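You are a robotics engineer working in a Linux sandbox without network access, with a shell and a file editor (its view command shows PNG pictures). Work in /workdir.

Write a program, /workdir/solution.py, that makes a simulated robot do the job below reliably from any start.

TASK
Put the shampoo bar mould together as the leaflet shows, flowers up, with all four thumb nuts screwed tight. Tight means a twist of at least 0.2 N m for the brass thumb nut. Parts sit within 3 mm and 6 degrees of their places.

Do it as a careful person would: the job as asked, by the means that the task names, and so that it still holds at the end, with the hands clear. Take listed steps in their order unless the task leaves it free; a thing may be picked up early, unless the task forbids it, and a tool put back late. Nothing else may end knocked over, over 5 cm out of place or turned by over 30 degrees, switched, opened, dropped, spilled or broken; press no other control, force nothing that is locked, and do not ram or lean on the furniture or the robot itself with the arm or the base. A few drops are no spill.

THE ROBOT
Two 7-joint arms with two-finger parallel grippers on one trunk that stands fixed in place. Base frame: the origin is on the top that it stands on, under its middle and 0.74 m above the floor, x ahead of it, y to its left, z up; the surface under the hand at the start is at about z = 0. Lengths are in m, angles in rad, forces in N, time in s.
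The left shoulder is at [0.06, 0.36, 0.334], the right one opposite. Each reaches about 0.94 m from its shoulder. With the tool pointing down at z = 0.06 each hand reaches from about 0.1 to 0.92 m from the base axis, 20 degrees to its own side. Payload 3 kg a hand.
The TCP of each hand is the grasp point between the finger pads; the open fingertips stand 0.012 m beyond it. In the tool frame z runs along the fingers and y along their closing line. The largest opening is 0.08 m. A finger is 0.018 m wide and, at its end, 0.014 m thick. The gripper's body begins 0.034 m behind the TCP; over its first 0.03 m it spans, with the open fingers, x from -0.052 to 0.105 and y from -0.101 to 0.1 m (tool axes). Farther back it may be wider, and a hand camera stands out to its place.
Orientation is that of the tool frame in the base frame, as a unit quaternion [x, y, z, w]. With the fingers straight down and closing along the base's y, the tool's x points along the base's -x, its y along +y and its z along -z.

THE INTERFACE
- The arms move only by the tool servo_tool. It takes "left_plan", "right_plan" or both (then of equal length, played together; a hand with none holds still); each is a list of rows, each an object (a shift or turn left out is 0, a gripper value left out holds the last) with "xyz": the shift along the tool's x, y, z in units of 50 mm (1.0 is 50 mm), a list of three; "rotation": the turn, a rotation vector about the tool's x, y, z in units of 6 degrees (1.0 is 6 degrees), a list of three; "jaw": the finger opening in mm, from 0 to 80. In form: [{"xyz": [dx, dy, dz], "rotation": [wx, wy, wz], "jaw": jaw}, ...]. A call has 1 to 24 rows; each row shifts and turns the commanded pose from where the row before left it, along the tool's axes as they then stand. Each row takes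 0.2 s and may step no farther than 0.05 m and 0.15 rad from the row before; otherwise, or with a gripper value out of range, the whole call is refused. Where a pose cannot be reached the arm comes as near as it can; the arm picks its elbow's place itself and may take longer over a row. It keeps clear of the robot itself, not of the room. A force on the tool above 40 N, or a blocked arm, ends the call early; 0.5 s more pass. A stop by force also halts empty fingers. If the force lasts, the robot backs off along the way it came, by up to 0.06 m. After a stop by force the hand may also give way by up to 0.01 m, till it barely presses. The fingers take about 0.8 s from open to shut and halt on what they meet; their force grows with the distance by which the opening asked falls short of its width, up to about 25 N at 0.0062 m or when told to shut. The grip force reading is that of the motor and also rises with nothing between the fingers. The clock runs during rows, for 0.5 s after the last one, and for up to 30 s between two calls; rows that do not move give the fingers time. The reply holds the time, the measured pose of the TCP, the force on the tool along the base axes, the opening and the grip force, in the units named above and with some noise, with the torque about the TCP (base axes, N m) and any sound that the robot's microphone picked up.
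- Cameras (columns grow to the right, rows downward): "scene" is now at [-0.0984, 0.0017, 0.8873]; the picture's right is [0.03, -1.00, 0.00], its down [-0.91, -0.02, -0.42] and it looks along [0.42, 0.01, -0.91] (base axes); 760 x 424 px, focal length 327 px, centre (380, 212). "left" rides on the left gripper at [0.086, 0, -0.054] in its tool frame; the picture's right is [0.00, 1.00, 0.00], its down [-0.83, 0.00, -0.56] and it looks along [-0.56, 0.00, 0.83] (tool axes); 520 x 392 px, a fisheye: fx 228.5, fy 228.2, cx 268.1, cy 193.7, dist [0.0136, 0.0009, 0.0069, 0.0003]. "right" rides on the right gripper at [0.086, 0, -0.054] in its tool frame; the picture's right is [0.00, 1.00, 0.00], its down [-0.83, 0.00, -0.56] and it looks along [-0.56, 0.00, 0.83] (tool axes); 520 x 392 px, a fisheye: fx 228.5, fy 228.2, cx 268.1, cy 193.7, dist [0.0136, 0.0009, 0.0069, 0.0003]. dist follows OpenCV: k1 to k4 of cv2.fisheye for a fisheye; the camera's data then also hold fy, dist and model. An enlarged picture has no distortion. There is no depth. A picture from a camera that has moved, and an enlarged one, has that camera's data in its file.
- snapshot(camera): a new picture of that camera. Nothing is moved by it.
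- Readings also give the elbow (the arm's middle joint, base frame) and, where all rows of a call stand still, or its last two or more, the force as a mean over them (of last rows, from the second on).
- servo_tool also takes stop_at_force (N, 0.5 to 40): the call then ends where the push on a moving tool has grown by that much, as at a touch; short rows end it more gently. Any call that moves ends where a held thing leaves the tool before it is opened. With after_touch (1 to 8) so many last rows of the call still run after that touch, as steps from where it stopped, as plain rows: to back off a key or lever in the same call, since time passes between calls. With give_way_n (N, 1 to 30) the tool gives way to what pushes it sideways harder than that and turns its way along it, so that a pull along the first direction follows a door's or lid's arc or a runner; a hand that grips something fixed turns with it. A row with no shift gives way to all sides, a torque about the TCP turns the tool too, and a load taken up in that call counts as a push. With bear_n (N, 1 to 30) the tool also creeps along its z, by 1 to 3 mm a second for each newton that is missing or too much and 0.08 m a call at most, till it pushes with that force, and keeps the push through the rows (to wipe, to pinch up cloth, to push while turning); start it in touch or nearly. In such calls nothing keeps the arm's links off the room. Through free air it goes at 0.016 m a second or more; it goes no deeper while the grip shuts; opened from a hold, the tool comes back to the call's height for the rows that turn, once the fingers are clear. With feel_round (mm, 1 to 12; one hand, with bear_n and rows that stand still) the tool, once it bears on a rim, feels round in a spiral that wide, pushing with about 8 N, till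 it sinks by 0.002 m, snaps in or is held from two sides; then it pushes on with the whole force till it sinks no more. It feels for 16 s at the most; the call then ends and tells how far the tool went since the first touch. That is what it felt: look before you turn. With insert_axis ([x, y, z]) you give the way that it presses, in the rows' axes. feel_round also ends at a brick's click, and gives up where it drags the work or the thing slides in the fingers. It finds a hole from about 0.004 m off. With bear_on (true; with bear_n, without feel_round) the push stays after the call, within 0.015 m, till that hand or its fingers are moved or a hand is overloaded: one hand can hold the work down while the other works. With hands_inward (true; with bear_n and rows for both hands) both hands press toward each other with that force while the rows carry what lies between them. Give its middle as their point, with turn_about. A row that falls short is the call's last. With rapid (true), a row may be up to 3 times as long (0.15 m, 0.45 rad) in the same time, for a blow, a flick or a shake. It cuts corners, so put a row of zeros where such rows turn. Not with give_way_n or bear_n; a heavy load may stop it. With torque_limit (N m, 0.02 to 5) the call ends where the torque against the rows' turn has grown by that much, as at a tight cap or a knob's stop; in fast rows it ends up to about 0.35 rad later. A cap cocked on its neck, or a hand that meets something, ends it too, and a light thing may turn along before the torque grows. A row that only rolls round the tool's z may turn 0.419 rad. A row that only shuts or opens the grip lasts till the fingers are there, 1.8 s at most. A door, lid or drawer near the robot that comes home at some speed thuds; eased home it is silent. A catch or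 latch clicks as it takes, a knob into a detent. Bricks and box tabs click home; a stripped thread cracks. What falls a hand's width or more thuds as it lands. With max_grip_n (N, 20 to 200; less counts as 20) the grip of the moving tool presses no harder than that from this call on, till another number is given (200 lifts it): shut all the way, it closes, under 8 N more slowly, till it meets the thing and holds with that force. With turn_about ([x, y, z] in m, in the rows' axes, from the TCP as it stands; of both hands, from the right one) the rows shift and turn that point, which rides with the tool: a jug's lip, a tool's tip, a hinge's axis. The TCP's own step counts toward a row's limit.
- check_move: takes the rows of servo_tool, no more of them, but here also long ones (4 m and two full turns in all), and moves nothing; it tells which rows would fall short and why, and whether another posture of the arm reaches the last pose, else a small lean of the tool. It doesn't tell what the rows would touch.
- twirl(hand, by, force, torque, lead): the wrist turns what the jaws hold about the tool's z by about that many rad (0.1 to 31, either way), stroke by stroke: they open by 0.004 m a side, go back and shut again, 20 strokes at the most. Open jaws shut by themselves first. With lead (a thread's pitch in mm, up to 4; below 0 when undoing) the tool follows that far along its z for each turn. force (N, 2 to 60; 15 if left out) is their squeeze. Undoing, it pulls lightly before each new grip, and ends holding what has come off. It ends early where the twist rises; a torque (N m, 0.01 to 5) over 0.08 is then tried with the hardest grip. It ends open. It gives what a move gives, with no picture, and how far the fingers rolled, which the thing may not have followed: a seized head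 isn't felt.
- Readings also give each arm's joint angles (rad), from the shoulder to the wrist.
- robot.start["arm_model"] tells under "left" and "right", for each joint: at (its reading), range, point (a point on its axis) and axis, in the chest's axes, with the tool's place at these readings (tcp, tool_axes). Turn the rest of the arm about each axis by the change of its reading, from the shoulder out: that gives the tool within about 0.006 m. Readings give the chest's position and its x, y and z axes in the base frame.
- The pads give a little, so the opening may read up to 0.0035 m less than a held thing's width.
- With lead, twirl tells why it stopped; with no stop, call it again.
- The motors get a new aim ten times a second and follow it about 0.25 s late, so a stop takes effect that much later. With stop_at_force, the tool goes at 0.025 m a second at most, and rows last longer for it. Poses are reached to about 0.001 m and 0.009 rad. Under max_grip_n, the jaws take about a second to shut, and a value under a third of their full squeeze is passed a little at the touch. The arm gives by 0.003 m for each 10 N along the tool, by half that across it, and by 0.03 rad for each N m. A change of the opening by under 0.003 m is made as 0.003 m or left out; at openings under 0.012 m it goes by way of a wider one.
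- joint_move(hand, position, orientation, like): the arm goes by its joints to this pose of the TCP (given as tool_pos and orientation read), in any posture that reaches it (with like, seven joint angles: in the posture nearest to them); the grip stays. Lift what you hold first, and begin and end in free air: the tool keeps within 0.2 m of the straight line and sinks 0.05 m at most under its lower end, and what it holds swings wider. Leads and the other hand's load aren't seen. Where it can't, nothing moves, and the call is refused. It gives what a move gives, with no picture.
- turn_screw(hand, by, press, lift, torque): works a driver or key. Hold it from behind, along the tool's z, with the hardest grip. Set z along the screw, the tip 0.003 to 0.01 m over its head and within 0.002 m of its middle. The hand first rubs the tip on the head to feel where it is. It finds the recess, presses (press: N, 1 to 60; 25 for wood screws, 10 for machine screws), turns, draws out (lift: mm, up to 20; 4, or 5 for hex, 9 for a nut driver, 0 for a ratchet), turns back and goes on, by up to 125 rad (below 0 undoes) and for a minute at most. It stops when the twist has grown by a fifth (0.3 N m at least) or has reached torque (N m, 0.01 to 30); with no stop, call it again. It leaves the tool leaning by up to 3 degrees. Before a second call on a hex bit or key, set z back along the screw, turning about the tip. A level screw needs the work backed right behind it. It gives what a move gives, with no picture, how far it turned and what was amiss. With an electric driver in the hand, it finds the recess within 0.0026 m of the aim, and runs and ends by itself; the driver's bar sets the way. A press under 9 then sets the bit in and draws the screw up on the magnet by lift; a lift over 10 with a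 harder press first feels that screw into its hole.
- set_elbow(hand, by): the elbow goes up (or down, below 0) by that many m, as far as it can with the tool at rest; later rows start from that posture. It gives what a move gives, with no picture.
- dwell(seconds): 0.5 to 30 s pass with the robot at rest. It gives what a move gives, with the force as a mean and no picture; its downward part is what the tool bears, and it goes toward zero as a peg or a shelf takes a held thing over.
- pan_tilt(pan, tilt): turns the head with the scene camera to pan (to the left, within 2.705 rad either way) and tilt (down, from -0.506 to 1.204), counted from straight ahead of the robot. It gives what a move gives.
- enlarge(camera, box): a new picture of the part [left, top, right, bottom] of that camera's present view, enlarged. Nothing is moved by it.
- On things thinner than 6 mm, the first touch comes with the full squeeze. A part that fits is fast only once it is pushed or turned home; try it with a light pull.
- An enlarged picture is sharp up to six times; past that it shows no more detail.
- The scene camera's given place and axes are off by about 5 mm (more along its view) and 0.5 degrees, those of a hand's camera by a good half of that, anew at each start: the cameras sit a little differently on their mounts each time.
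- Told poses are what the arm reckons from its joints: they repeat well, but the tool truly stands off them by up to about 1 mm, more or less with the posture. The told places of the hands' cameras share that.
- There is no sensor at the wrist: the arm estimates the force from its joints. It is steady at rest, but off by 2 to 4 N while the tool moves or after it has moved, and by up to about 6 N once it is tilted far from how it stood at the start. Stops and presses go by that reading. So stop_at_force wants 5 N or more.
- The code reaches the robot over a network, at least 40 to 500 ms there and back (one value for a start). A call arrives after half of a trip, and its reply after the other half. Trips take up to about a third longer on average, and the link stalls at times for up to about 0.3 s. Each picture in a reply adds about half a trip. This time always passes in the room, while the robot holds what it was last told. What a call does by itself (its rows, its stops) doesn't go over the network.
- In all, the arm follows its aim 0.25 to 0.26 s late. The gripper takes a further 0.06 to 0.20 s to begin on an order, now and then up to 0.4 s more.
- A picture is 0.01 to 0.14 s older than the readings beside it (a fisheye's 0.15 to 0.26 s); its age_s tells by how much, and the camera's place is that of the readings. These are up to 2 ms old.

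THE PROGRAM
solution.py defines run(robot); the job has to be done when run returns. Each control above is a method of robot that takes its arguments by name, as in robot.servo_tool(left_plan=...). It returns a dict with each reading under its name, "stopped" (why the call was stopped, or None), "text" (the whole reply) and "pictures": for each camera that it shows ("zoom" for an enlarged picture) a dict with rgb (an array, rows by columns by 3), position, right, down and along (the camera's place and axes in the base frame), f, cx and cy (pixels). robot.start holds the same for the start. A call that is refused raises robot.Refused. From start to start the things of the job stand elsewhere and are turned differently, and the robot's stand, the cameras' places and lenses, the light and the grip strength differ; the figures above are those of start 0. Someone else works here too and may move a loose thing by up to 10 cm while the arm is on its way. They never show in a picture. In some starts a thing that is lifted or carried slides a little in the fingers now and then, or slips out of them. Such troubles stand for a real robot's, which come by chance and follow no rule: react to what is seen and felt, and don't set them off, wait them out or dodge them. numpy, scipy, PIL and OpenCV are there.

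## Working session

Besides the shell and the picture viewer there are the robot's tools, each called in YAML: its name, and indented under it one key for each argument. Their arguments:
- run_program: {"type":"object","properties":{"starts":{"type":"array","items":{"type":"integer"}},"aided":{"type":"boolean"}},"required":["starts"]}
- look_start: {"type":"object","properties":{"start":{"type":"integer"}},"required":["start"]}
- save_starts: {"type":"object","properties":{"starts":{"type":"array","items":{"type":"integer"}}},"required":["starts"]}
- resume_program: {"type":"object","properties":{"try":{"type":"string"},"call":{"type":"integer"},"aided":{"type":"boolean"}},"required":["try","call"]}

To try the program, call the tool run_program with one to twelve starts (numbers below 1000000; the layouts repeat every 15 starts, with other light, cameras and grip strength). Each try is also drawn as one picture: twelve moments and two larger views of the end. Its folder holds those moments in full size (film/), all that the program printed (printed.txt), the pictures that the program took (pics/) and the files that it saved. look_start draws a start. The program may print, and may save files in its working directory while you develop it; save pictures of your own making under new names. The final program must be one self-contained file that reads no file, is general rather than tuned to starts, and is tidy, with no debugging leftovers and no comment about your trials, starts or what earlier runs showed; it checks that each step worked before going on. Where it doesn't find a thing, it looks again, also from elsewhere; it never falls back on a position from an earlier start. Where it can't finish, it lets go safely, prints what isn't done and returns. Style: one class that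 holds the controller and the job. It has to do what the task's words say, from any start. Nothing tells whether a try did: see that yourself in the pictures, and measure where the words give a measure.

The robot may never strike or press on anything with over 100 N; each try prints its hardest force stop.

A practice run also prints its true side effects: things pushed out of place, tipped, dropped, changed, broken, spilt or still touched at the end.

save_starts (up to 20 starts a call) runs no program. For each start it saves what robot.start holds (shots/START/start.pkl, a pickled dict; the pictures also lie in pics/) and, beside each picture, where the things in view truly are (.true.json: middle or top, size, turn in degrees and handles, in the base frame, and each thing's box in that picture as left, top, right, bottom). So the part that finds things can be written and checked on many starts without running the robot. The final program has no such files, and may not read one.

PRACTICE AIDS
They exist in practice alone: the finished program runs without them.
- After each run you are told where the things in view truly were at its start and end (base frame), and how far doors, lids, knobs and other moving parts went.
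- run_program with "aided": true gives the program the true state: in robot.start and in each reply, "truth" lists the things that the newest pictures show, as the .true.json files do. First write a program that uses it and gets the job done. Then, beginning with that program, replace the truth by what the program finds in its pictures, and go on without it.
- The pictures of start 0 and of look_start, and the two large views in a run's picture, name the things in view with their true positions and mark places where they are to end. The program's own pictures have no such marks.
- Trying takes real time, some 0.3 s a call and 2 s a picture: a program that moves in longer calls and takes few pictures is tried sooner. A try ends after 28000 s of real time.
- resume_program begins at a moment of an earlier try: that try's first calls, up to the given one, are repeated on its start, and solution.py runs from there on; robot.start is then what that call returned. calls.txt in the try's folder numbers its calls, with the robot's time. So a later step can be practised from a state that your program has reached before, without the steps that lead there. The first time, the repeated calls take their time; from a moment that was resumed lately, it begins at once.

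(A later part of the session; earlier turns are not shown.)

```bash
cd /workdir; cat src/e_arm.py; cat src/y_log.py; cat tmp/nutlog.py tmp/x5.py
```

```text
# ---------------------------------------------------------------- the arms

HANDS = ("left", "right")
DOWNWARD = np.diag([-1.0, 1.0, -1.0, 1.0])
FINGERTIP = 12 * MM
WIDE_OPEN = 80 * MM
REST = np.array([0.9, -0.2, -0.88, 1.5, 0, 1.85, 0])
JOINT_MARGIN = np.array([0.1, 0.1, 1.8, 0.02, 1.6, 0.1, 0.15])
HEAD_POST = blocks([(-27, 27, -27, 27, 0, 450), (-48, 48, -48, 48, 0, 20)])
PEDESTAL = blocks([(-150, 70, -92, 92, 0, 25), (-110, 55, -58, 58, 25, 145),
                   (-48, 48, -48, 48, 145, 300)])
PALM = blocks([(-20, 20, -92, 92, -110, -34), (-19, 19, -102, 102, -115, -42),
               (-53, -30, -17, 17, -86, -47), (76, 113, -17, 17, -85, -47),
               (30, 90, -8, 8, -100, -68), (-25, 25, -92, 92, -155, -115),
               (-42, 42, -42, 42, -280, -95)])


def other(hand):
    return HANDS[1 - HANDS.index(hand)]


@functools.cache
def fingers(opening):
    """The two fingers in the tool frame."""
    inner = opening / 2 / MM
    return blocks([(-wide, wide, side * inner, side * (inner + thick), low, high)
                   for wide, thick, low, high in ((9, 14, -4, 12), (10, 19, -12, -4),
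                                                  (10.5, 27, -34, -12)) for side in (-1, 1)])


def jaw_row(opening):
    return {"jaw": float(min(opening, WIDE_OPEN) / MM)}


def still_rows(count):
    return [{"xyz": [0, 0, 0]} for _ in range(count)]


def roll_rows(count, angle):
    return [{"rotation": [0, 0, angle / (6 * DEG)]} for _ in range(count)]


def pose_of(axes, position):
    pose = frame(position)
    pose[:3, :3] = Rotation.from_matrix(np.array(axes).T).as_matrix()
    return pose


def camera_pose(picture):
    return pose_of([picture["right"], picture["down"], picture["along"]], picture["position"])


def make_arm(start, hand):
    """An arm's joints and its camera's told mount, from what the robot says at the start."""
    model, chest = start["arm_model"][hand], pose_of(start["chest axes"], start["chest position"])
    tool = chest @ pose_of(model["tool_axes"], model["tcp"])
    points, limits = apply(chest, model["point"]), np.array(model["range"]).T
    side, lens = np.sign(points[1, 1]), make_lens(start["pictures"][hand])
    told = shifted(tool, np.array(start[hand + "_tool_pos"]) - tool[:3, 3])
    return Record(side=side, zero=np.array(model["at"]), points=points, tool=tool,
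                  axes=unit(np.array(model["axis"]) @ chest[:3, :3].T),
                  low=limits[0] + JOINT_MARGIN, high=limits[1] - JOINT_MARGIN,
                  pedestal=placed(PEDESTAL, frame(points[1] * [1, 1, 0])),
                  aim=told, lens=lens, camera=inverse(told) @ lens.pose, mount=np.eye(4))


def forward(arm, angles):
    """The tool's pose and each joint's point and axis at these joint angles."""
    turns = Rotation.from_rotvec(arm.axes * (angles - arm.zero)[:, None]).as_matrix()
    turn, shift, points, axes = np.eye(3), np.zeros(3), [], []
    for point, axis, step in zip(arm.points, arm.axes, turns):
        points.append(turn @ point + shift)
        axes.append(turn @ axis)
        turn = turn @ step
        shift = points[-1] - turn @ point
    pose = np.eye(4)
    pose[:3, :3], pose[:3, 3] = turn, shift
    return pose @ arm.tool, np.array(points), np.array(axes)


def posture(arm, tool):
    """Joint angles that reach the pose with the elbow up, or None."""
    wrist = apply(tool, [0, 0, -0.2]) - arm.points[1]
    bearing = np.arctan2(wrist[1], wrist[0])
    middle = (arm.low[6] + arm.high[6]) / 2
    roll = middle + wrap(arm.side * (heading(tool @ DOWNWARD) - bearing) - middle)
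    angles = np.array([-arm.side * bearing, 0.3, 0, 2.2, 0, 0.65, roll])
    for _ in range(16):
        pose, points, axes = forward(arm, angles)
        miss = np.r_[tool[:3, 3] - pose[:3, 3], 0.3 * turn_between(pose, tool)]
        if np.linalg.norm(miss) < 2e-4:
            bent = angles[3] > 0.7
            return angles if bent and np.all((angles > arm.low) & (angles < arm.high)) else None
        rates = np.vstack([np.cross(axes, pose[:3, 3] - points).T, 0.3 * axes.T])
        step = rates.T @ np.linalg.solve(rates @ rates.T + 1e-4 * np.eye(6), miss)
        angles = angles + step * min(1, 0.5 / np.abs(step).max())
    return None


def limbs(arm, angles):
    """Boxes for the shoulder, the upper arm, the elbow, the forearm and the wrist."""
    _, points, axes = forward(arm, angles)
    boxes = []
    for first, last, hinge, reach, wide in ((1, 3, 1, 0, 0.115), (1, 3, 1, 1, 0.05),
                                            (3, 5, 3, 0, 0.11), (3, 5, 5, 1, 0.05),
                                            (5, 6, 5, 1, 0.045)):
        span = points[last] - points[first]
        thin = unit(np.cross(span, axes[hinge]))
        sides = np.column_stack([unit(span), np.cross(thin, unit(span)), thin])
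        boxes.append(np.r_[points[first] + reach * span / 2,
                           reach * np.linalg.norm(span) / 2 + 0.045, wide, 0.045, sides.ravel()])
    return np.array(boxes)


def keep_out(arm):
    """The round space at an arm's foot that the robot doesn't let the other hand into."""
    return joined(placed(blocks([(-104, 104, -28, 28, 0, 200)]), frame(arm.points[1] * [1, 1, 0], turn * DEG))
                  for turn in range(0, 180, 30))


def parked_boxes(arm, margin):
    """An arm at rest, with a margin round its limbs. Its shoulder is turned out of the way."""
    return joined([arm.pedestal, placed(limbs(arm, REST), np.eye(4), margin)])


@functools.cache
def grips(kind):
    """Ways to hold a part from above, the plainest first. A grip's pose is the tool's in the part."""
    length, width, height = SHAPES[kind].size / MM
    levels = [2.5, 5.0, 7.5] if height < 20 else [height - 18, height - 12, height - 8]
    rolls = (0, -6, 6, -9, 9) if width < 6 else (0, -9, 9) if 15 < width < 30 else (0,)
    if kind == "thumb nut":
        offsets, turns, pitches = (0,), range(0, 360, 15), (0, -15, 15, -25, 25, -35, 35, -45, 45)
    else:
        spans = (0, 14, 27, 42, length / 2 - 24, length / 2 - 8, length / 2)
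        offsets = sorted({side * span for span in spans for side in (-1, 1)})
        turns, pitches = (0, 180), (0, -12, 12, -24, 24)
    found = []
    for offset, level, turn, pitch, roll in itertools.product(offsets, levels, turns, pitches, rolls):
        tip = np.array([offset, 0, level + 9 * abs(np.sin(pitch * DEG))]) * MM
        pose = frame(tip, turn * DEG, pitch * DEG) @ DOWNWARD @ frame([0, 0, -FINGERTIP])
        found.append(Record(pose=pose, roll=roll * DEG, offset=offset * MM, pitch=pitch * DEG,
                            cost=abs(offset) / 20 + 1.5 * levels.index(level) + abs(pitch) / 6 + abs(roll) / 4))
    return sorted(found, key=lambda grip: grip.cost)




# ================================================================ development only
import pickle, traceback, time as _time, sys, base64, zlib
np.set_printoptions(precision=1, suppress=True, linewidth=220)
LOG = open("log.txt", "w")
def log(*a):
    print(*a, file=LOG, flush=True)
def six(T): return np.r_[T[:3, 3] * 1000, np.degrees(Rotation.from_matrix(T[:3, :3]).as_euler("ZYX"))]
NAMES = {"mould base": "base", "brass thumb nut": "thumb nut"}
COUNT = Record(calls=0, views=0, fits=[], truth=None)
CAP = 1e9
MAX_MISHAPS = 9
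QUIET = {"fit_mount"}
_make_view, _fit = make_view, fit
def make_view(picture):
    view = _make_view(picture)
    view.number = COUNT.views = COUNT.views + 1
    pickle.dump({**{k: v for k, v in picture.items() if k != "rgb"}, "jpg": cv2.imencode(".png", np.asarray(picture["rgb"]))[1], "truth": COUNT.truth}, open("v%03d.pkl" % view.number, "wb"))
    return view
def kind_of(form): return next((k for k, v in SHAPES.items() if v is form), "?")
def truths(kind): return [x for x in COUNT.truth or () if NAMES.get(x["name"], x["name"]) == kind]
def versus(kind, pose):
    c, th = apply(pose, SHAPES[kind].middle + (0.0352 * UP if kind == "base" else 0)), truths(kind)
    if not th: return ""
    x = min(th, key=lambda x: np.linalg.norm(c - x["centre"]))
    return "truth-est %s yaw %.1f tilt %s" % ((x["centre"] - c) * 1000, wrap(x["yaw"] - heading(pose) / DEG, 180), x["tilt"])
def fit(views, members, pose, doubt, screens=(), axes=np.eye(3), rough=True):
    r = _fit(views, members, pose, doubt, screens, axes, rough)
    callers = [sys._getframe(k).f_code.co_name for k in (1, 2, 3)]
    if set(callers) & QUIET: return r
    kind = kind_of(members[0][0])
    COUNT.fits.append(dict(views=[(v.number, v.pose, v.screens) for v in views], members=[(kind_of(f), a) for f, a in members], pose=pose, doubt=doubt, screens=list(screens), axes=axes, rough=rough, result=r.pose))
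    d = np.r_[axes.T @ (r.pose[:3, 3] - pose[:3, 3]) * 1000, np.degrees(axes.T @ turn_between(pose, r.pose))]
    who = next((c for c in callers if c not in ("fit_resting", "<genexpr>", "<listcomp>", "near")), "")
    log("    fit#%d v%s %s %s %s d %s sup %.2f sure %.2f n %.0f" % (len(COUNT.fits) - 1, ",".join(str(v.number) for v in views), who, kind, six(r.pose), d, r.support, sureness(r), r.amount), versus(kind, r.pose))
    return r
class Quit(Exception): pass
STATE = "arms body head_error working held room base holders loose fitted refused".split()

class Logged(MouldAssembler):
    mishaps = 0
    def call(self, control, **a):
        if self.reading["time"] > CAP: raise Quit("time cap")
        try:
            r = super().call(control, **a)
        except RuntimeError as e:
            COUNT.calls += 1
            log("  REFUSED", e, a if control == "joint_move" else ""); raise
        COUNT.calls += 1
        if r.get("truth") is not None and r.get("pictures"): COUNT.truth = r["truth"]
        h = a.get("hand") or next((h for h in HANDS if h + "_plan" in a), None)
        if h:
            extra = {k: v for k, v in a.items() if k not in ("hand", "position", "orientation", "like") and "plan" not in k}
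            if "like" in a and np.abs(self.angles(h) - a["like"]).max() > 0.1: extra["unlike"] = (self.angles(h) - a["like"]).round(2).tolist()
            t = r["text"]
            log("  %d %.1fs %s %s %s w %.1f F %s T %s %s %s" % (COUNT.calls, r["time"], control[:5], h[0], six(self.tool(h) @ DOWNWARD), self.opening(h) * 1000, np.array(r[h + "_contact_force"]), np.round(r[h + "_wrist_torque"], 2).tolist(), extra or "", "STOP " + r["stopped"][:110] if r["stopped"] else ""))
            odd = [l for l in t.split("\n") if l and not l.startswith(("left_", "right_", "time", "chest", "head", "truth", "right joints", "left joints", "hardest", "stops so", "stopped in"))]
            if odd: log("      |", " / ".join(odd)[:600])
        return r
    def take(self, plan):
        log("TAKE", plan.part.kind, six(plan.part.pose), plan.hand, "grip", six(plan.grip.pose @ DOWNWARD), "roll %.0f cost %.1f open %.0f/%.0f drop %.1f" % (plan.grip.roll / DEG, plan.cost, plan.pick.opening / MM, plan.put.opening / MM, plan.put.height / MM), "goal", six(plan.goal))
        return super().take(plan)
    def survey(self, sight):
        super().survey(sight)
        log("SURVEY missing", [k for k in KINDS if self.missing(k)])
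        for p in self.loose: log("     ", p.kind, six(p.pose), versus(p.kind, p.pose))
    def measure_seated(self, hand, seat, doubt):
        pose = super().measure_seated(hand, seat, doubt)
        log("    proud %.1f" % (self.proud(seat, pose) / MM))
        return pose
    def persist(self, step):
        name = getattr(step, "func", step).__name__
        kind = step.args[0].kind if hasattr(step, "args") else ""
        def logged():
            try:
                step()
            except RuntimeError as e:
                log("MISHAP", e, [(x["centre"], x["yaw"], x["tilt"]) for x in truths(kind)]); print("mishap at call", COUNT.calls, name, kind, ":", e)
                self.mishaps += 1
                if self.mishaps > MAX_MISHAPS: raise Quit("too many mishaps")
                raise
        t = _time.time()
        try:
            return super().persist(logged)
        finally:
            pickle.dump(COUNT.fits, open("fits.pkl", "wb"))
            pickle.dump({k: getattr(self, k) for k in STATE}, open("state%03d.pkl" % COUNT.calls, "wb"))
            log("DONE", name, kind, "fitted", self.fitted, "call", COUNT.calls, "t %.0f real %.0f s" % (self.reading["time"], _time.time() - t))
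    def recover(self):
        try:
            super().recover()
        except RuntimeError as e:
            log("RECOVERY FAILED", e); print("recovery failed at call", COUNT.calls, e); raise
    def calibrate(self, hand):
        super().calibrate(hand)
        log("MOUNT", hand, six(self.arms[hand].mount), six(self.base))

def revive(robot, blob, cls=None):
    job = (cls or Job).__new__(cls or Job)
    job.robot, job.reading = robot, robot.start
    vars(job).update(pickle.loads(zlib.decompress(base64.b64decode(blob))))
    if "left_tool_pos" not in job.reading: job.call("dwell", seconds=0.5)
    for h in HANDS: job.arms[h].aim = job.tool(h)
    return job

def main(robot):
    job = Job(robot)
    return job, job.work

def run(robot):
    job, work = main(robot)
    try:
        work()
    except Quit as e:
        print("QUIT", e)
    except Exception:
        print(traceback.format_exc()[-900:])
    print("fitted", job.fitted, "calls", COUNT.calls, "views", COUNT.views, "time", job.reading["time"])
    pickle.dump(COUNT.fits, open("fits.pkl", "wb"))
Job = Logged

def tell(job, tag, hand):
    job.look(hand)
    c = job.tool(hand)[:3, 3]
    n = min(truths("thumb nut"), key=lambda x: np.linalg.norm(x["centre"] - c), default=None)
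    b = min(truths("clamp bar"), key=lambda x: np.linalg.norm(x["centre"] - c), default=None)
    if n and b: log("##", "%s t %.0f nut %s %s %s bar %s %s base %s" % (tag, job.reading["time"], n["centre"], n["yaw"], n["foot_top_z"], b["tilt"], b["foot_top_z"], [x["yaw"] for x in truths("base")]))

class NutLogged(Logged):
    def meets_twist(self, sweep):
        met = super().meets_twist(sweep)
        tell(self, "met" if met else "free", sweep.hand)
        return met
Job = NutLogged

def main(robot):
    job = revive(robot, BLOB)
    job.body = MouldAssembler.__new__(MouldAssembler)
    job.body = {other(hand): joined([HEAD_POST, keep_out(arm), parked_boxes(arm, 0.022)]) for hand, arm in job.arms.items()}
    def work():
        plates = [p for p in job.loose if p.kind == "flower plate"]
        gone = max(plates, key=lambda p: p.pose[1, 3])
        job.loose = [p for p in job.loose if p is not gone]
        job.held = None
        job.working = min(HANDS, key=lambda h: job.tool(h)[2, 3])
        job.recover()
        for seat in SEATS[job.fitted:3]:
            print(job.persist(functools.partial(job.fill, seat)))
    return job, work
```

```bash
cd /workdir; sed -n 1,430p src/m_job.py
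```

```text
# ---------------------------------------------------------------- the controller and the job

TRAVEL_HEIGHT = 0.21
MIDDLE = np.array([0.33, 0, 0.3])
LOOKOUTS = [
    Record(at=(0.27, 0, 0.25), yaw=-180, xs=[(20, 400)], ys=[(-300, 30), (-30, 300)]),
    Record(at=(0.42, 0.37, 0.365), yaw=-100, xs=[(0, 330), (290, 600)], ys=[(-100, 280), (240, 560)]),
]
HOVER = 0.06
NEAR = 0.025
DITHERS = [np.array([0.8 * along * MM, 0.5 * across * MM, 0, 1.5 * across * DEG, 0, 0])
           for along, across in ((0, 0), (1, 1), (-1, -1), (1, -1), (-1, 1))]
THREAD_PITCH = 1 * MM
ROLL_STEP = 0.415
NUT_OPENING = 34 * MM
SLACK = 0.8 * MM
TIGHT = 0.24
ATTEMPTS = 6


class MouldAssembler:
    """Moves the arms, keeps track of the parts and does the leaflet's steps in their order.

    A step that goes wrong raises RuntimeError; the hand then withdraws, the bench is surveyed
    anew and the step is planned again from what is seen.
    """

    def __init__(self, robot):
        self.robot, self.reading = robot, robot.start
        self.arms = {hand: make_arm(robot.start, hand) for hand in HANDS}
        self.body = {other(hand): joined([HEAD_POST, keep_out(arm), parked_boxes(arm, 0.022)])
                     for hand, arm in self.arms.items()}
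        self.head_error = np.eye(4)
        self.working = None
        self.held = None
        self.room = None
        self.base = None
        self.holders = joined([])
        self.loose = []
        self.fitted = 0
        self.refused = []

    # ------------------------------------------------------------ moving

    def call(self, control, **arguments):
        try:
            reply = getattr(self.robot, control)(**arguments)
        except self.robot.Refused as refusal:
            self.reading = self.robot.dwell(seconds=0.5)
            for hand in HANDS:
                self.arms[hand].aim = self.tool(hand)
            raise RuntimeError(f"{control} was refused: {refusal}") from refusal
        if "left_tool_pos" in reply:
            self.reading = reply
        return reply

    def tool(self, hand):
        turn = Rotation.from_quat(self.reading[hand + "_orientation"]).as_matrix()
        return pose_of(turn.T, self.reading[hand + "_tool_pos"])

    def opening(self, hand):
        return self.reading[hand + "_grip_width"]

    def angles(self, hand):
        return np.array(self.reading[hand + "_joint angles"])

    def servo(self, hand, rows, **options):
        """Play some rows. Tells whether nothing stopped them and none fell short."""
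        reply = self.call("servo_tool", **{hand + "_plan": rows}, **options)
        return not reply["stopped"] and "out of reach" not in reply["text"]

    def slide(self, hand, target, step=0.04, rest=0, jaw=None, **options):
        """Move in a straight line, then stand for some rows. Tells whether the hand got there.

        The rows count from the pose last commanded, so that the servo's errors don't add up.
        """
        arm = self.arms[hand]
        start, move = arm.aim, inverse(arm.aim) @ target
        shift, turn = move[:3, 3], Rotation.from_matrix(move[:3, :3]).as_rotvec()
        count = min(int(max(np.linalg.norm(shift) / step, np.linalg.norm(turn) / 0.12)) + 1, 24 - rest)
        rows = [{"xyz": (Rotation.from_rotvec(-turn * index / count).apply(shift)
                         / count / 0.05).tolist(), "rotation": (turn / count / (6 * DEG)).tolist()}
                for index in range(count)] + still_rows(rest)
        if jaw is not None:
            rows[0].update(jaw_row(jaw))
        free = self.servo(hand, rows, **options)
        if not free:
            done = (inverse(start) @ self.tool(hand))[:3, 3] @ shift / (shift @ shift + 1e-6)
            target = nudged(start, done * np.r_[shift, turn], start[:3, :3], start[:3, 3])
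        arrived = apart(self.tool(hand), target, 0.08) < 6 * MM
        arm.aim = target if arrived else self.tool(hand)
        return arrived and free

    def reach(self, hand, target, **options):
        """Slide to a pose that has to be reached."""
        if not self.slide(hand, target, **options):
            self.refused.append((hand, target))
            raise RuntimeError("the hand was held up on its way")

    def overhead(self, hand, tool):
        """A pose at travelling height over this one, moved clear of the robot if need be, or None."""
        arm = self.arms[hand]
        rise = max(TRAVEL_HEIGHT - tool[2, 3], 0) * UP
        ways = unit(np.array([tool[:3, 3] - arm.points[1], MIDDLE - tool[:3, 3], -tool[:3, 2]]) * [1, 1, 0])
        for aside in [0 * UP] + [length * way for length in (0.03, 0.06, 0.1, 0.14) for way in ways]:
            pose = shifted(tool, rise + aside)
            angles = posture(arm, pose)
            if angles is not None and min(
                    gap(joined([placed(PALM, pose), limbs(arm, angles)]), self.body[hand]),
                    gap(placed(PALM, pose), arm.pedestal)) > 5 * MM:
                return pose
        return None

    def swing(self, hand, end):
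        """Go by the joints through free air, by way of the bench's middle where that is clearer."""
        arm, obstacles = self.arms[hand], self.obstacles(hand)
        load = joined([PALM, fingers(self.opening(hand)), self.held_boxes(hand, np.eye(4))])
        start, middle = self.angles(hand), posture(arm, frame(MIDDLE, -arm.side * 50 * DEG) @ DOWNWARD)
        middle[6] = (start[6] + end[6]) / 2

        def room(route):
            return min(gap(placed(load, forward(arm, angles)[0]), obstacles)
                       for first, last in zip([start] + route, route)
                       for angles in np.linspace(first, last, 10)[1:-1])

        for angles in max([[end], [middle, end]], key=room):
            pose = forward(arm, angles)[0]
            reply = self.call("joint_move", hand=hand, position=pose[:3, 3].tolist(),
                              orientation=Rotation.from_matrix(pose[:3, :3]).as_quat().tolist(),
                              like=angles.tolist())
            arm.aim = self.tool(hand) if reply["stopped"] else pose
            if reply["stopped"]:
                raise RuntimeError("the arm was held up on its way")

    def rise(self, hand):
        aim = self.arms[hand].aim
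        if aim[2, 3] < TRAVEL_HEIGHT - 0.02:
            above = self.overhead(hand, aim)
            self.reach(hand, shifted(aim, 0.08 * UP) if above is None else above, step=0.045)

    def park(self, hand):
        arm = self.arms[hand]
        rest = forward(arm, REST)[0]
        if apart(self.tool(hand), rest, 0.05) > 0.02:
            self.rise(hand)
            try:
                self.swing(hand, REST)
            except RuntimeError:
                self.slide(hand, shifted(arm.aim, 0.1 * unit((rest - arm.aim)[:3, 3])))
                self.swing(hand, REST)

    def travel(self, hand, target):
        """Bring the hand over the target at travelling height, with the other arm out of the way."""
        above = self.overhead(hand, target)
        if above is None:
            raise RuntimeError("a pose is out of reach")
        self.park(other(hand))
        self.working = hand
        self.rise(hand)
        try:
            self.swing(hand, posture(self.arms[hand], above))
        except RuntimeError:
            self.refused.append((hand, target))
            raise

    # ------------------------------------------------------------ what is where

    def mould(self):
        """The base and what is fitted to it, as (shape, pose on the base)."""
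        return [(SHAPES["base"], np.eye(4))] + [(SHAPES[seat.kind], seat.pose)
                                                for seat in SEATS[:self.fitted]]

    def mould_boxes(self):
        if self.base is None:
            return joined([])
        return joined(placed(form.boxes, self.base @ at) for form, at in self.mould())

    def loose_boxes(self, without=None):
        return joined(boxes_of(part) for part in self.loose if part is not without)

    def things(self, without=None):
        return joined([self.mould_boxes(), self.loose_boxes(without)])

    def carries(self, hand):
        return self.held is not None and self.held.hand == hand

    def held_boxes(self, hand, tool):
        return placed(boxes_of(self.held), tool) if self.carries(hand) else joined([])

    def obstacles(self, hand, without=None):
        """What stands in this hand's way once the other arm is parked; the bench is left out."""
        return joined([self.body[hand], self.holders, self.things(without)]
                      + ([self.room.fixtures] if self.room else []))

    def missing(self, kind):
        """How many parts of a kind are still needed and not known of."""
        known = self.loose + ([self.held] if self.held else [])
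        return (sum(seat.kind == kind for seat in SEATS[self.fitted:])
                - sum(part.kind == kind for part in known))

    def proud(self, seat, pose):
        """How high a part at this pose stands over its seat, at its higher end."""
        ends = np.outer([-0.5, 0.5], SHAPES[seat.kind].size * [1, 0, 0])
        return apply(inverse(self.base @ seat.pose) @ pose, ends)[:, 2].max()

    # ------------------------------------------------------------ looking

    def enlarge(self, camera, lens, boxes):
        pixels = project(lens, corners(boxes).reshape(-1, 3))
        low = np.clip(pixels.min(0), 0, lens.size - 40)
        high = np.clip(pixels.max(0), low + 40, lens.size)
        box = [int(value) for value in (*low, *high)]
        return make_view(self.call("enlarge", camera=camera, box=box)["pictures"]["zoom"])

    def look(self, hand, at=None):
        """A view from a hand's camera, enlarged round some boxes if they are given."""
        arm = self.arms[hand]
        if at is None:
            view = make_view(self.call("snapshot", camera=hand)["pictures"][hand])
        else:
            view = self.enlarge(hand, changed(arm.lens, pose=self.tool(hand) @ arm.camera), at)
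        view.tool = self.tool(hand)
        view.tool[:3, :3] = view.pose[:3, :3] @ arm.camera[:3, :3].T
        view.pose = view.tool @ arm.camera @ arm.mount
        view.screens = placed(joined([fingers(self.opening(hand)), PALM[:2]]), view.tool, MM)
        return view

    def head_sight(self):
        """The whole bench as the head sees it, with the arms out of the way."""
        for hand in sorted(HANDS, key=lambda hand: hand != self.working):
            self.park(hand)
        lens = make_lens(self.call("snapshot", camera="scene")["pictures"]["scene"])
        views = [self.enlarge("scene", lens, blocks([(*x, *y, 0, 0)]))
                 for x in ((-20, 330), (290, 640)) for y in ((-560, 70), (30, 660))]
        return make_sight([changed(view, pose=inverse(self.head_error) @ view.pose) for view in views])

    def hand_sight(self, hand, lookout):
        """A stretch of the bench as a hand sees it. Lookouts are mirrored for the right hand."""
        side = self.arms[hand].side
        self.travel(hand, frame(lookout.at * np.array([1, side, 1]), side * lookout.yaw * DEG) @ DOWNWARD)
        self.servo(hand, [jaw_row(WIDE_OPEN)])
        return make_sight([self.look(hand, blocks([(*x, *side * np.array(y), 0, 0)]))
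                           for x in lookout.xs for y in lookout.ys])

    def find_base(self, sight):
        """Look for the base where it was last seen, then anywhere, turned as little as may be."""
        def near(pose):
            return fit(sight.views, self.mould(), on_mat(pose), spread(5, 0.4, 0.2, 2))

        known = self.base is not None
        found = known and near(self.base)
        if not found or sureness(found) < 0.6:
            before = heading(self.base) if known else 0
            fits = [near(frame(pose[:3, 3], before + wrap(heading(pose) - before, np.pi)))
                    for pose in likely_places(sight, "base", FLOORS[0], 4, joined([]))]
            found = max(fits, key=sureness, default=None)
        if not found or sureness(found) < 0.5:
            raise RuntimeError("the base isn't seen")
        self.base = found.pose

    def admit(self, part):
        """Count a part among the loose ones if one is missing and nothing else is in its place."""
        overlap = min(SHAPES[part.kind].size[1] / 2 - 4 * MM, 5 * MM)
        wanted = self.missing(part.kind) > 0 and gap(boxes_of(part), self.things()) > -overlap
        if wanted:
            self.loose.append(part)
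        return wanted

    def look_alikes(self, kind, floor):
        """The known things that a search for a kind of part at this height could take for one."""
        alike = [boxes_of(part) for part in self.loose if PAINT[part.kind] == PAINT[kind]]
        alike += [placed(SHAPES[seat.kind].boxes, self.base @ seat.pose) for seat in SEATS[:self.fitted]
                  if PAINT[seat.kind] == PAINT[kind]]
        if floor == FLOORS[0] and PAINT[kind] != "brass":
            alike.append(self.mould_boxes())
        if PAINT[kind] == "pale":
            alike += [self.room.leaflet] + [placed(parked_boxes(arm, 0), np.eye(4), 0.015)
                                            for arm in self.arms.values()]
        return joined(alike)

    def find_part(self, sight, kind, floor):
        """Look for one more part of a kind at about this height. Tells whether one was found."""
        form, supports = SHAPES[kind], joined([self.room.bench, self.things()])
        for place in likely_places(sight, kind, floor, 12, self.look_alikes(kind, floor)):
            starts = [pose for pose in resting_poses(form, place, supports)
                      if floor == FLOORS[0] or raised(pose)]
            found = starts and fit_resting(sight.views, form, starts, 5, [self.things()])
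            if (found and sureness(found) > 0.58 and paint_share(sight, kind, found.pose) > 0.5
                    and self.admit(Record(kind=kind, pose=found.pose))):
                return True
        return False

    def find_parts(self, sight):
        """Search the bench for the missing parts, and then the tops of the things on it."""
        for floor, kind in itertools.product(FLOORS, KINDS):
            for _ in range(self.missing(kind)):
                if not self.find_part(sight, kind, floor):
                    break

    def survey(self, sight):
        """Find the base and the loose parts anew; the hands look for what the head doesn't see."""
        self.find_base(sight)
        remembered = [part for part in self.loose if not raised(part.pose)]
        self.loose = [part for part in self.loose if raised(part.pose)]
        self.find_parts(sight)
        for part in remembered:
            self.admit(part)
        for lookout, hand in itertools.product(LOOKOUTS, HANDS[::-1]):
            if any(self.missing(kind) for kind in KINDS) and not self.carries(hand):
                self.find_parts(self.hand_sight(hand, lookout))

    def calibrate(self, hand):
        """Learn how the hand's camera sits on its mount from views of the base at several turns."""
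        arm, views = self.arms[hand], []
        arm.mount = np.eye(4)
        offset = (self.base[:3, 3] - arm.points[1]) * [1, 1, 0]
        place = arm.points[1] * [1, 1, 0] + unit(offset) * max(np.linalg.norm(offset), 0.34)
        for turn in (-130, -40, 50):
            yaw = np.arctan2(offset[1], offset[0]) + arm.side * turn * DEG
            self.travel(hand, frame(place + TRAVEL_HEIGHT * UP, yaw) @ DOWNWARD)
            views.append(self.look(hand, placed(SHAPES["base"].boxes, self.base, 0.025)))
        rough = fit(views, self.mould(), self.base, spread(10, 0.5, 0.2, 2))
        found = fit_mount(views, self.mould(), on_mat(rough.pose))
        if found.agreement < 0.7 or found.support < 0.5:
            raise RuntimeError("the base isn't seen as it should be")
        arm.mount, self.base = found.mount, found.pose

    def measure_base(self, hand, view, doubt):
        found = fit([view], self.mould(), on_mat(self.base), spread(doubt, 0.5, 0.1, doubt / 4),
                    [self.loose_boxes(), self.held_boxes(hand, view.tool)], rough=doubt > 1)
        if found.support < 0.5:
            raise RuntimeError("the base isn't where it was")
        self.base = found.pose

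    def measure_loose(self, view, part, across, steady=False):
        """Correct the pose of a part that lies about. Tells whether it was seen there."""
        form, others = SHAPES[part.kind], self.things(part)
        starts = [part.pose] + resting_poses(form, part.pose, joined([self.room.bench, others]))
        found = fit_resting([view], form, distinct(form, starts), across, [others, self.holders], steady)
        seen = sureness(found) > (0.3 if part.kind == "thumb nut" else 0.45)
        if seen:
            part.pose = found.pose
        return seen

    def measure_held(self, view):
        """Find how the part sits in the fingers: as gripped, unless it slid. Tells if it was seen."""
        held, thin = self.held, SHAPES[self.held.kind].size[1] < 15 * MM
        firm, slid = (fit([view], [(SHAPES[held.kind], np.eye(4))], view.tool @ held.gripped,
                          np.array([3 * MM, 0.4 * MM, give * MM, 0.4 * DEG, give * DEG, 0.4 * DEG]),
                          [self.mould_boxes()], view.tool[:3, :3]) for give in (0.5 if thin else 1.5, 4))
        found = slid if slid.support > firm.support + 0.08 else firm
        if found.support < 0.4:
            return False
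        held.pose = inverse(view.tool) @ found.pose
        if found is slid:
            held.gripped = held.pose
        return True

    def measure_seated(self, hand, seat, doubt):
        """The pose of the part in a seat, which its guides hold in place but for its height."""
        view = self.look(hand)
        self.measure_base(hand, view, doubt)
        others = joined(placed(form.boxes, self.base @ at) for form, at in self.mould()
                        if at is not seat.pose)
        start = self.base @ shifted(seat.pose, seat.proud / 2.5 * UP)
        found = fit([view], [(SHAPES[seat.kind], np.eye(4))], start, spread(0.4, 3, 1, 0.3), [others])
        if found.support < 0.4:
            raise RuntimeError(f"the {seat.kind} isn't seen in its place")
        return found.pose

    # ------------------------------------------------------------ planning

    def hand_room(self, tool, opening, obstacles):
        """The least distance between the hand and the obstacles; below 0 if it meets the bench."""
        boxes = joined([placed(fingers(opening), tool), placed(PALM, tool, 1.5 * MM)])
        return gap(boxes, obstacles, 0.008) if gap(boxes, self.room.bench, 0.002) > MM else -1.0

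    def was_refused(self, hand, tool):
        return any(hand == tried and np.abs(tool - pose)[:3, :3].max() < 0.15
                   and np.abs(tool - pose)[:2, 3].max() < 0.012 + 0.06 * np.abs(tool[:2, 2]).max()
                   for tried, pose in self.refused)

    def approach(self, hand, tool, way, kind, obstacles):
        """How the hand can come to a pose and leave it along a way, and at what cost, or None."""
        arm, width = self.arms[hand], SHAPES[kind].size[1]
        openings = [max(width + 2 * play * MM, 12 * MM) for play in (2.5, 4.5, 7)]
        near = joined([obstacles, arm.pedestal])
        if self.hand_room(tool, openings[0], near) < 0.7 * MM or self.was_refused(hand, tool):
            return None
        hover = shifted(tool, HOVER * way)
        postures = [posture(arm, tool)]
        above = None if postures[0] is None else self.overhead(hand, hover)
        if above is None:
            return None
        postures += [posture(arm, hover), posture(arm, above)]
        if postures[1] is None:
            return None
        room, opening = max((min(self.hand_room(tool, opening, near), (opening - width) / 2), opening)
                            for opening in openings)
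        elbow_room = min(gap(joined([limbs(arm, angles), placed(PALM[-2:], pose)]), obstacles, 0.04)
                         for angles, pose in zip(postures, (tool, hover, above)))
        if min(elbow_room, self.hand_room(shifted(tool, 0.02 * way), opening, near),
               self.hand_room(hover, opening + 8 * MM, near),
               self.hand_room(above, opening, near)) < 0.7 * MM:
            return None
        _, _, swivel, bend, twist, _, _ = postures[0]
        strain = abs(swivel) + abs(twist) + 2 * max(bend - 2.85, 1.1 - bend, 0)
        return Record(tool=tool, way=way, opening=opening, hover=hover,
                      cost=0.6 * (7 - room / MM) + 0.12 * (40 - elbow_room / MM) + strain)

    def pick_up(self, hand, part, grip, obstacles):
        pinch = apply(part.pose, grip.pose[:3, 3])
        gripping = part.pose @ grip.pose
        tool = nudged(gripping, np.r_[0, 0, 0, grip.roll, 0, 0], gripping[:3, :3], pinch)
        return self.approach(hand, tool, UP if raised(part.pose) else -tool[:3, 2], part.kind, obstacles)

    def set_down(self, hand, kind, goal, hold, obstacles, drop=0.0):
        """The approach that brings a part to the goal, given the tool's pose in the part."""
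        for height in np.arange(0, drop + 0.1 * MM, 0.5 * MM):
            tool = shifted(goal @ hold, height * UP)
            if gap(placed(fingers(SHAPES[kind].size[1] + 5 * MM), tool), obstacles, 2 * MM) > MM:
                found = self.approach(hand, tool, UP, kind, obstacles)
                return found and changed(found, height=height, cost=found.cost + height / MM / 3)
        return None

    def picks(self, part, ways, obstacles):
        """The hands and grips that can take the part, the plainest grip first."""
        if part is self.held:
            yield Record(hand=part.hand, part=part, grip=Record(pose=inverse(part.pose), cost=0), cost=0)
            return
```

```bash
cd /workdir; sed -n 431,860p src/m_job.py
```

```text
        for grip, hand in itertools.product(ways, HANDS):
            pick = self.pick_up(hand, part, grip, obstacles[hand])
            if pick:
                yield Record(hand=hand, part=part, grip=grip, pick=pick,
                             cost=grip.cost + pick.cost + 1.5 * (hand != self.working))

    def plan(self, picks, goals, obstacles, drop=0.0):
        """The best of the picks for taking their part to one of the goal poses, or None."""
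        best = None
        for start in picks:
            if best and start.grip.cost >= min(best.cost, best.grip.cost + 4):
                break
            for goal in goals:
                put = (not best or start.cost < best.cost) and self.set_down(
                    start.hand, start.part.kind, goal, start.grip.pose, obstacles[start.hand], drop)
                if put and (not best or start.cost + put.cost < best.cost):
                    best = changed(start, put=put, goal=goal, cost=start.cost + put.cost)
        return best

    def plan_fitting(self, part, seat, obstacles):
        """A move straight to the seat; none for a tipped part or one that is better gripped anew."""
        if part is self.held and part.troubles > 1 and "divider" not in part.kind:
            return None
        if part is not self.held and tilt_of(part.pose) > 8 * DEG:
            return None
        nut = seat.kind == "thumb nut"
        goals = [self.base @ seat.pose @ frame(yaw=turn * DEG)
                 for turn in range(0, 360, 90 if nut else 180)]
        ways = [grip for grip in grips(part.kind)
                if abs(grip.offset) < 45 * MM and not (nut and (grip.pitch or grip.roll))]
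        return self.plan(self.picks(part, ways, obstacles), goals, obstacles, seat.drop)

    def free_spots(self, kind, obstacles):
        """Poses on the mat where a part has room, the roomiest first."""
        mat, form = self.room.mat, SHAPES[kind]
        spots = []
        for x, y, turn in itertools.product(np.arange(-0.13, 0.14, 0.04), np.arange(-0.36, 0.37, 0.04),
                                            (0,) if kind == "thumb nut" else (0, 45, 90, 135)):
            pose = frame([x, y, MAT * MM], turn * DEG)
            if np.all(np.abs(corners(placed(form.boxes, pose))[..., :2]) < mat.half - 5 * MM):
                room = gap(placed(form.boxes, mat.pose @ pose), obstacles, 0.06)
                if room > 0.02:
                    spots.append((0.05 * abs(y) - room, mat.pose @ pose))
        return [pose for _, pose in sorted(spots, key=lambda spot: spot[0])]

    def plan_staging(self, part, seat, obstacles):
        """A move that sets the part down on a free spot, from where it can be fitted.

        A nut that lies tipped may be set down tipped, as it settles by itself.
        """
        picks = sorted(itertools.islice(self.picks(part, grips(part.kind), obstacles), 48),
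                       key=lambda pick: pick.cost)
        picks = picks[:8] + picks[8::4]
        nut, leans = part.kind == "thumb nut", [np.eye(4)]
        lying = part.lay if part is self.held else part.pose
        if nut and tilt_of(lying) > 8 * DEG:
            leans.append(grounded(SHAPES[part.kind], inverse(on_mat(lying)) @ lying))
        stands = [frame(yaw=turn * DEG) @ lean for lean in leans for turn in range(0, 360, 45 if nut else 180)]
        for spot in self.free_spots(part.kind, obstacles["left"])[:40] if picks else ():
            plan = self.plan(picks, [spot @ stand for stand in stands], obstacles)
            if plan and (seat is None
                         or self.plan_fitting(Record(kind=part.kind, pose=spot), seat, obstacles)):
                return plan
        return None

    def choose(self, seat):
        """The next move toward filling a seat, and whether it ends in that seat.

        Parts that lie on the mould or on other parts go first, from the top.
        """
        parts = sorted((part for part in self.loose if part.kind == seat.kind),
                       key=lambda part: -part.pose[2, 3])
        parts = [self.held] if self.held else parts[:1] if parts and raised(parts[0].pose) else parts
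        scenes = [(part, {hand: self.obstacles(hand, part) for hand in HANDS}) for part in parts]
        plans = list(filter(None, (self.plan_fitting(part, seat, around) for part, around in scenes)))
        if plans:
            return min(plans, key=lambda plan: plan.cost), True
        plan = next(filter(None, (self.plan_staging(part, seat, around) for part, around in scenes)), None)
        if not plan:
            self.refused = []
            raise RuntimeError(f"no {seat.kind} is found that can be taken")
        return plan, False

    def plan_turning(self, seat):
        """The hand that can sweep farthest round a nut, its first pose and how many steps it has."""
        centre, sweeps = self.nut_centre(seat), []
        for hand, arm in self.arms.items():
            obstacles, offset = self.obstacles(hand), centre - arm.points[1]
            middle = np.arctan2(offset[1], offset[0]) + arm.side * (arm.low[6] + arm.high[6]) / 2
            yaws = middle - ROLL_STEP * np.arange(-5, 6)
            ways = [self.approach(hand, frame(centre, yaw) @ DOWNWARD, UP, seat.kind, obstacles)
                    for yaw in yaws]
            for _, run in itertools.groupby(zip(yaws, ways), key=lambda pair: pair[1] is None):
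                run = [(yaw, way.cost) for yaw, way in run if way]
                if len(run) > 2:
                    cost = max(cost for _, cost in run) - 3 * len(run) + 1.5 * (hand != self.working)
                    sweeps.append(Record(hand=hand, yaw=run[0][0], steps=len(run) - 1, cost=cost))
        if not sweeps:
            self.refused = []
            raise RuntimeError("no hand has room to turn a thumb nut")
        return min(sweeps, key=lambda sweep: sweep.cost)

    # ------------------------------------------------------------ handling

    def holding(self):
        width = SHAPES[self.held.kind].size[1]
        return max(width - 4.5 * MM, 0.5 * MM) < self.opening(self.held.hand) < width + 2 * MM

    def check_grip(self):
        if not self.holding():
            raise RuntimeError(f"the {self.held.kind} isn't in the fingers")

    def close_in(self, plan):
        """Bring the open fingers near the part, looking until it stays where it is seen."""
        hand, part, pick = plan.hand, plan.part, plan.pick
        self.travel(hand, pick.hover)
        self.reach(hand, pick.hover, jaw=pick.opening + 8 * MM, rest=1)
        for look in range(4):
            view = self.look(hand)
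            if not self.measure_loose(view, part, 2 if look else 5, steady=look > 0):
                self.loose = [lying for lying in self.loose if lying is not part]
                raise RuntimeError(f"the {part.kind} isn't where it was")
            for lying in () if look else self.loose:
                if lying is not part and gap(boxes_of(lying), boxes_of(part), 0.05) < 0.05:
                    self.measure_loose(view, lying, 3)
            pick = self.pick_up(hand, part, plan.grip, self.obstacles(hand, part))
            if not pick:
                return None
            near = shifted(pick.tool, NEAR * pick.way)
            if apart(near, self.arms[hand].aim, 0.05) < 2 * MM:
                return pick
            self.reach(hand, near, step=0.015, jaw=pick.opening, rest=1)
        raise RuntimeError(f"the {part.kind} doesn't stay in its place")

    def take(self, plan):
        """Grip the part and lift it. Tells whether the plan still held at a close look."""
        hand, part, pick = plan.hand, plan.part, self.close_in(plan)
        if not pick:
            return False
        self.reach(hand, pick.tool, step=0.005, stop_at_force=8)
        self.loose = [lying for lying in self.loose if lying is not part]
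        gripped = inverse(plan.grip.pose)
        self.held = Record(kind=part.kind, hand=hand, pose=gripped, gripped=gripped, lay=part.pose, troubles=0)
        self.servo(hand, [jaw_row(0)])
        self.check_grip()
        self.reach(hand, shifted(pick.tool, 0.015 * pick.way), step=0.005, stop_at_force=15)
        self.reach(hand, pick.hover)
        self.check_grip()
        return True

    def release(self, hand, opening):
        self.servo(hand, [jaw_row(opening)])
        self.held = None
        self.reach(hand, shifted(self.arms[hand].aim, HOVER * UP), step=0.025, rest=1)

    def stage(self, plan):
        """Set the held part down on the free spot that the plan names."""
        hand, kind = plan.hand, self.held.kind
        self.travel(hand, plan.put.hover)
        self.reach(hand, shifted(plan.put.tool, 0.04 * UP), rest=1)
        self.check_grip()
        self.measure_held(self.look(hand))
        tool = plan.goal @ inverse(self.held.pose)
        self.reach(hand, shifted(tool, 0.012 * UP), step=0.02)
        self.slide(hand, shifted(tool, -0.5 * MM * UP), step=0.004, stop_at_force=6)
        self.loose.append(Record(kind=kind, pose=on_mat(plan.goal)))
        self.release(hand, plan.put.opening)

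    def measure_fitting(self, hand, doubt):
        self.check_grip()
        view = self.look(hand)
        self.measure_base(hand, view, doubt)
        if not self.measure_held(view):
            raise RuntimeError(f"the {self.held.kind} isn't seen in the hand")

    def line_up(self, hand, seat, goal):
        """Hold the part just over its guides, looking again until it needs no correction."""
        for look in range(4):
            put = self.set_down(hand, seat.kind, self.base @ goal, inverse(self.held.pose),
                                self.obstacles(hand), seat.drop)
            if not put:
                raise RuntimeError(f"the {seat.kind} can't be fitted as it is held")
            put.ready = shifted(put.tool, (seat.entry - put.height + 7 * MM) * UP)
            if look == 3 or look and apart(put.ready, self.arms[hand].aim, 0.1) < 2.5 * MM:
                return put
            self.reach(hand, put.ready, rest=1)
            if apart(self.tool(hand), put.ready, 0) > 1.8 * MM:
                self.arms[hand].aim = self.tool(hand)
            self.measure_fitting(hand, 1)

    def left_to_go(self, hand, seat):
        """How much deeper the held part has to go before it may be let go."""
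        self.measure_fitting(hand, 1)
        return self.proud(seat, self.tool(hand) @ self.held.pose) - seat.drop - 1.5 * MM

    def push_in(self, hand, seat, tool):
        """Lower the hand to a pose, once more and harder if the part stops just short of it."""
        for force in (9, 12):
            self.slide(hand, tool, step=0.005, stop_at_force=force)
            left = self.left_to_go(hand, seat)
            if not 0 < left < 2 * MM:
                break
        return left <= 0

    def steer_in(self, hand, seat):
        """Slide a nut from its rod's tip toward the middle under a light push, until it sinks."""
        for _ in range(3):
            miss = (self.base @ seat.pose - self.tool(hand) @ self.held.pose)[:3, 3] * [1, 1, 0]
            shift = (miss + 0.7 * MM * unit(miss)) @ self.tool(hand)[:3, :3]
            self.servo(hand, still_rows(2) + [{"xyz": (shift / 4 / 0.05).tolist()}] * 4 + still_rows(2),
                       bear_n=8)
            self.arms[hand].aim = self.tool(hand)
            if self.left_to_go(hand, seat) <= 0:
                return True
        return False

    def lower(self, plan, seat):
        """Lower the held part until its guides have it, a hair aside each time that it is blocked."""
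        hand, goal = plan.hand, inverse(self.base) @ plan.goal
        self.travel(hand, shifted(plan.put.tool, seat.entry * UP))
        self.measure_fitting(hand, 4)
        for dither in DITHERS:
            put = self.line_up(hand, seat, goal)
            start, end = (nudged(shifted(pose, -depth * UP), dither, plan.goal[:3, :3], pose[:3, 3])
                          for pose, depth in ((put.ready, 3 * MM), (put.tool, (put.height == 0) * MM)))
            self.reach(hand, start)
            if self.push_in(hand, seat, end) or seat.kind == "thumb nut" and self.steer_in(hand, seat):
                return put
            self.slide(hand, shifted(self.arms[hand].aim, (put.ready - self.tool(hand))[2, 3] * UP),
                       step=0.01)
        self.refused.append((hand, put.tool))
        raise RuntimeError(f"the {seat.kind} doesn't go in")

    def press_home(self, hand, seat, put, force):
        """Press on a part with the shut fingers. Gives how high over its seat they felt it."""
        clear = self.arms[hand].aim
        self.servo(hand, [jaw_row(0)])
        self.slide(hand, shifted(put.tool, -put.height * UP), step=0.005, stop_at_force=force)
        tips = corners(placed(fingers(0), inverse(self.base @ seat.pose) @ self.tool(hand)))
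        self.reach(hand, clear, jaw=put.opening, rest=2)
        return tips[..., 2].min() - SHAPES[seat.kind].size[2]

    def insert(self, plan, seat):
        """Fit the held part and let go; if it sticks on its way down, press it home."""
        hand, put = plan.hand, self.lower(plan, seat)
        self.release(hand, put.opening)
        pose = self.measure_seated(hand, seat, 1)
        height = self.proud(seat, pose)
        for force in (10, 20):
            if height > seat.proud:
                felt = self.press_home(hand, seat, put, force)
                pose = self.measure_seated(hand, seat, 1)
                height = np.clip(felt, self.proud(seat, pose) - 4 * MM, self.proud(seat, pose))
        if height > seat.proud + MM:
            self.loose.append(Record(kind=seat.kind, pose=pose))
            raise RuntimeError(f"the {seat.kind} doesn't sit in its place")
        self.fitted += 1

    # ------------------------------------------------------------ turning the nuts

    def nut_centre(self, seat):
        """Where the hand holds a nut on its rod: with the fingertips just clear of the bar."""
        return apply(self.base @ seat.pose, (FINGERTIP + 3 * MM) * UP)

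    def straddle(self, seat):
        """Bring the open fingers round a nut on its rod. Gives the sweep that they can make."""
        sweep = self.plan_turning(seat)
        hover = frame(self.nut_centre(seat) + 0.035 * UP, sweep.yaw) @ DOWNWARD
        self.travel(sweep.hand, hover)
        self.reach(sweep.hand, hover, jaw=NUT_OPENING, rest=1)
        self.centre_on(sweep, seat, 3)
        return sweep

    def centre_on(self, sweep, seat, doubt):
        """Look at a nut on its rod and centre the hand on it. Gives its height over its seat."""
        height = self.proud(seat, self.measure_seated(sweep.hand, seat, doubt))
        self.reach(sweep.hand, frame(self.nut_centre(seat), sweep.yaw) @ DOWNWARD, step=0.005,
                   stop_at_force=10)
        return height

    def stroke(self, hand, turning, returning):
        """Play the rows that turn a nut, open the fingers and play the rows that lead back."""
        if not self.servo(hand, turning + [jaw_row(NUT_OPENING)] + returning):
            self.servo(hand, [jaw_row(NUT_OPENING)])
            self.arms[hand].aim = self.tool(hand)
            raise RuntimeError("the hand was held up at a thumb nut")

    def run_down(self, sweep, seat):
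        """Spin a nut down its rod to just over the bar, pressing a little to make the thread bite."""
        for _ in range(80 // sweep.steps):
            steps = int((self.centre_on(sweep, seat, 1) - SLACK) / THREAD_PITCH * 2 * np.pi / ROLL_STEP)
            if steps < 6:
                return
            for done in range(0, min(steps, 4 * sweep.steps), sweep.steps):
                count = min(sweep.steps, steps - done)
                self.stroke(sweep.hand, [jaw_row(0), {"xyz": [0, 0, 0.025]}] + roll_rows(count, ROLL_STEP),
                            [{"xyz": [0, 0, -0.025]}] + roll_rows(count, -ROLL_STEP))
        raise RuntimeError("a thumb nut doesn't run down its rod")

    def meets_twist(self, sweep):
        """Give a nut one slow stroke. Tells whether it met the twist that counts as tight.

        The twist is felt only roughly, so the stroke then goes on, till the fingers slip on the nut.
        """
        hand, start, step = sweep.hand, self.arms[sweep.hand].aim, ROLL_STEP / 2
        self.servo(hand, [jaw_row(0)])
        met = not self.servo(hand, roll_rows(2 * sweep.steps - 2, step), torque_limit=TIGHT)
        rolled = wrap(heading(start) - heading(self.tool(hand)) - 2) + 2
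        more = int(np.clip(round(2 * sweep.steps - rolled / step), 1, 8))
        rolled += more * step
        count = int(rolled / ROLL_STEP) + 1
        self.stroke(hand, roll_rows(more, step), roll_rows(count, -rolled / count))
        self.arms[hand].aim = self.tool(hand)
        self.reach(hand, start, stop_at_force=10)
        return met

    def tighten(self, sweep, seat):
        """Turn a nut on until it lies on the bar and has met the twist in several strokes running."""
        met = 0
        for _ in range(90 // sweep.steps + 2):
            met = met + 1 if self.meets_twist(sweep) else 0
            if met * min(sweep.steps, 4) >= 12 and self.centre_on(sweep, seat, 1) < SLACK:
                return
        raise RuntimeError("a thumb nut doesn't get tight")

    def screw(self, seat, tight):
        sweep = self.straddle(seat)
        self.run_down(sweep, seat)
        if tight:
            self.tighten(sweep, seat)
        self.reach(sweep.hand, shifted(self.arms[sweep.hand].aim, HOVER * UP), step=0.025)

    # ------------------------------------------------------------ the job

    def set_up(self):
        """Find the room and the base, bring the three cameras to agree and find the parts."""
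        self.call("pan_tilt", pan=0.0, tilt=1.15)
        self.head_error, self.base, self.loose = np.eye(4), None, []
        sight = self.head_sight()
        self.room = find_room(sight)
        self.find_base(sight)
        seen = fit(sight.views, self.mould(), self.base, spread(3, 6, 0.5, 0.5)).pose
        for hand in HANDS:
            self.calibrate(hand)
        self.head_error = seen @ inverse(self.base)
        sight = self.head_sight()
        self.room = find_room(sight)
        self.survey(sight)
        self.holders = joined(holder_boxes(part) for part in self.loose if "divider" in part.kind)

    def fill(self, seat):
        """Fit a part to the seat, moving it first if it can't be fitted from where it lies."""
        for _ in range(6):
            plan, fits = self.choose(seat)
            if not self.held and not self.take(plan):
                continue
            if fits:
                self.insert(plan, seat)
                return
            self.stage(plan)
        raise RuntimeError(f"there is no room to grip the {seat.kind}")

    def recover(self):
        """Withdraw the hand and find out how things stand."""
        if self.held and self.holding():
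            self.held.troubles += 1
        elif self.held or self.working and self.reading[self.working + "_grip_force"] > 5:
            self.held = None
            self.servo(self.working, [jaw_row(self.opening(self.working) + 6 * MM)])
        if self.room and self.holders.size:
            self.survey(self.head_sight())

    def persist(self, step):
        """Try a step until it works. Gives what went wrong last if it never does."""
        trouble = None
        for _ in range(ATTEMPTS):
            try:
                if trouble:
                    self.recover()
                step()
                return None
            except RuntimeError as error:
                trouble = error
        return trouble

    def clear_away(self):
        """Set down what is still held and take both hands away."""
        if self.held:
            around = {hand: self.obstacles(hand) for hand in HANDS}
            plan = self.plan_staging(self.held, None, around)
            if plan:
                self.stage(plan)
        for hand in sorted(HANDS, key=lambda hand: hand != self.working):
            self.park(hand)

    def steps(self):
        """The leaflet's steps. A bar would tip if one nut pressed it before the other is down."""
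        def fitting(seat):
            return f"fit a {seat.kind}", functools.partial(self.fill, seat)

        def screwing(seat, tight):
            return f"{'tighten' if tight else 'run down'} a thumb nut", functools.partial(self.screw, seat, tight)

        steps = [("find the parts", self.set_up)] + [fitting(seat) for seat in SEATS[:-4]]
        for first, second in (SEATS[-4:-2], SEATS[-2:]):
            steps += [fitting(first), screwing(first, False), fitting(second), screwing(second, True),
                      screwing(first, True)]
        return steps

    def work(self):
        steps = self.steps()
        for index, (_, step) in enumerate(steps):
            trouble = self.persist(step)
            if trouble:
                print(f"Stopped, as {trouble}. Not done:", "; ".join(name for name, _ in steps[index:]))
                break
        trouble = self.persist(self.clear_away)
        if trouble:
            print(f"The hands aren't clear, as {trouble}.")


def run(robot):
    MouldAssembler(robot).work()
```

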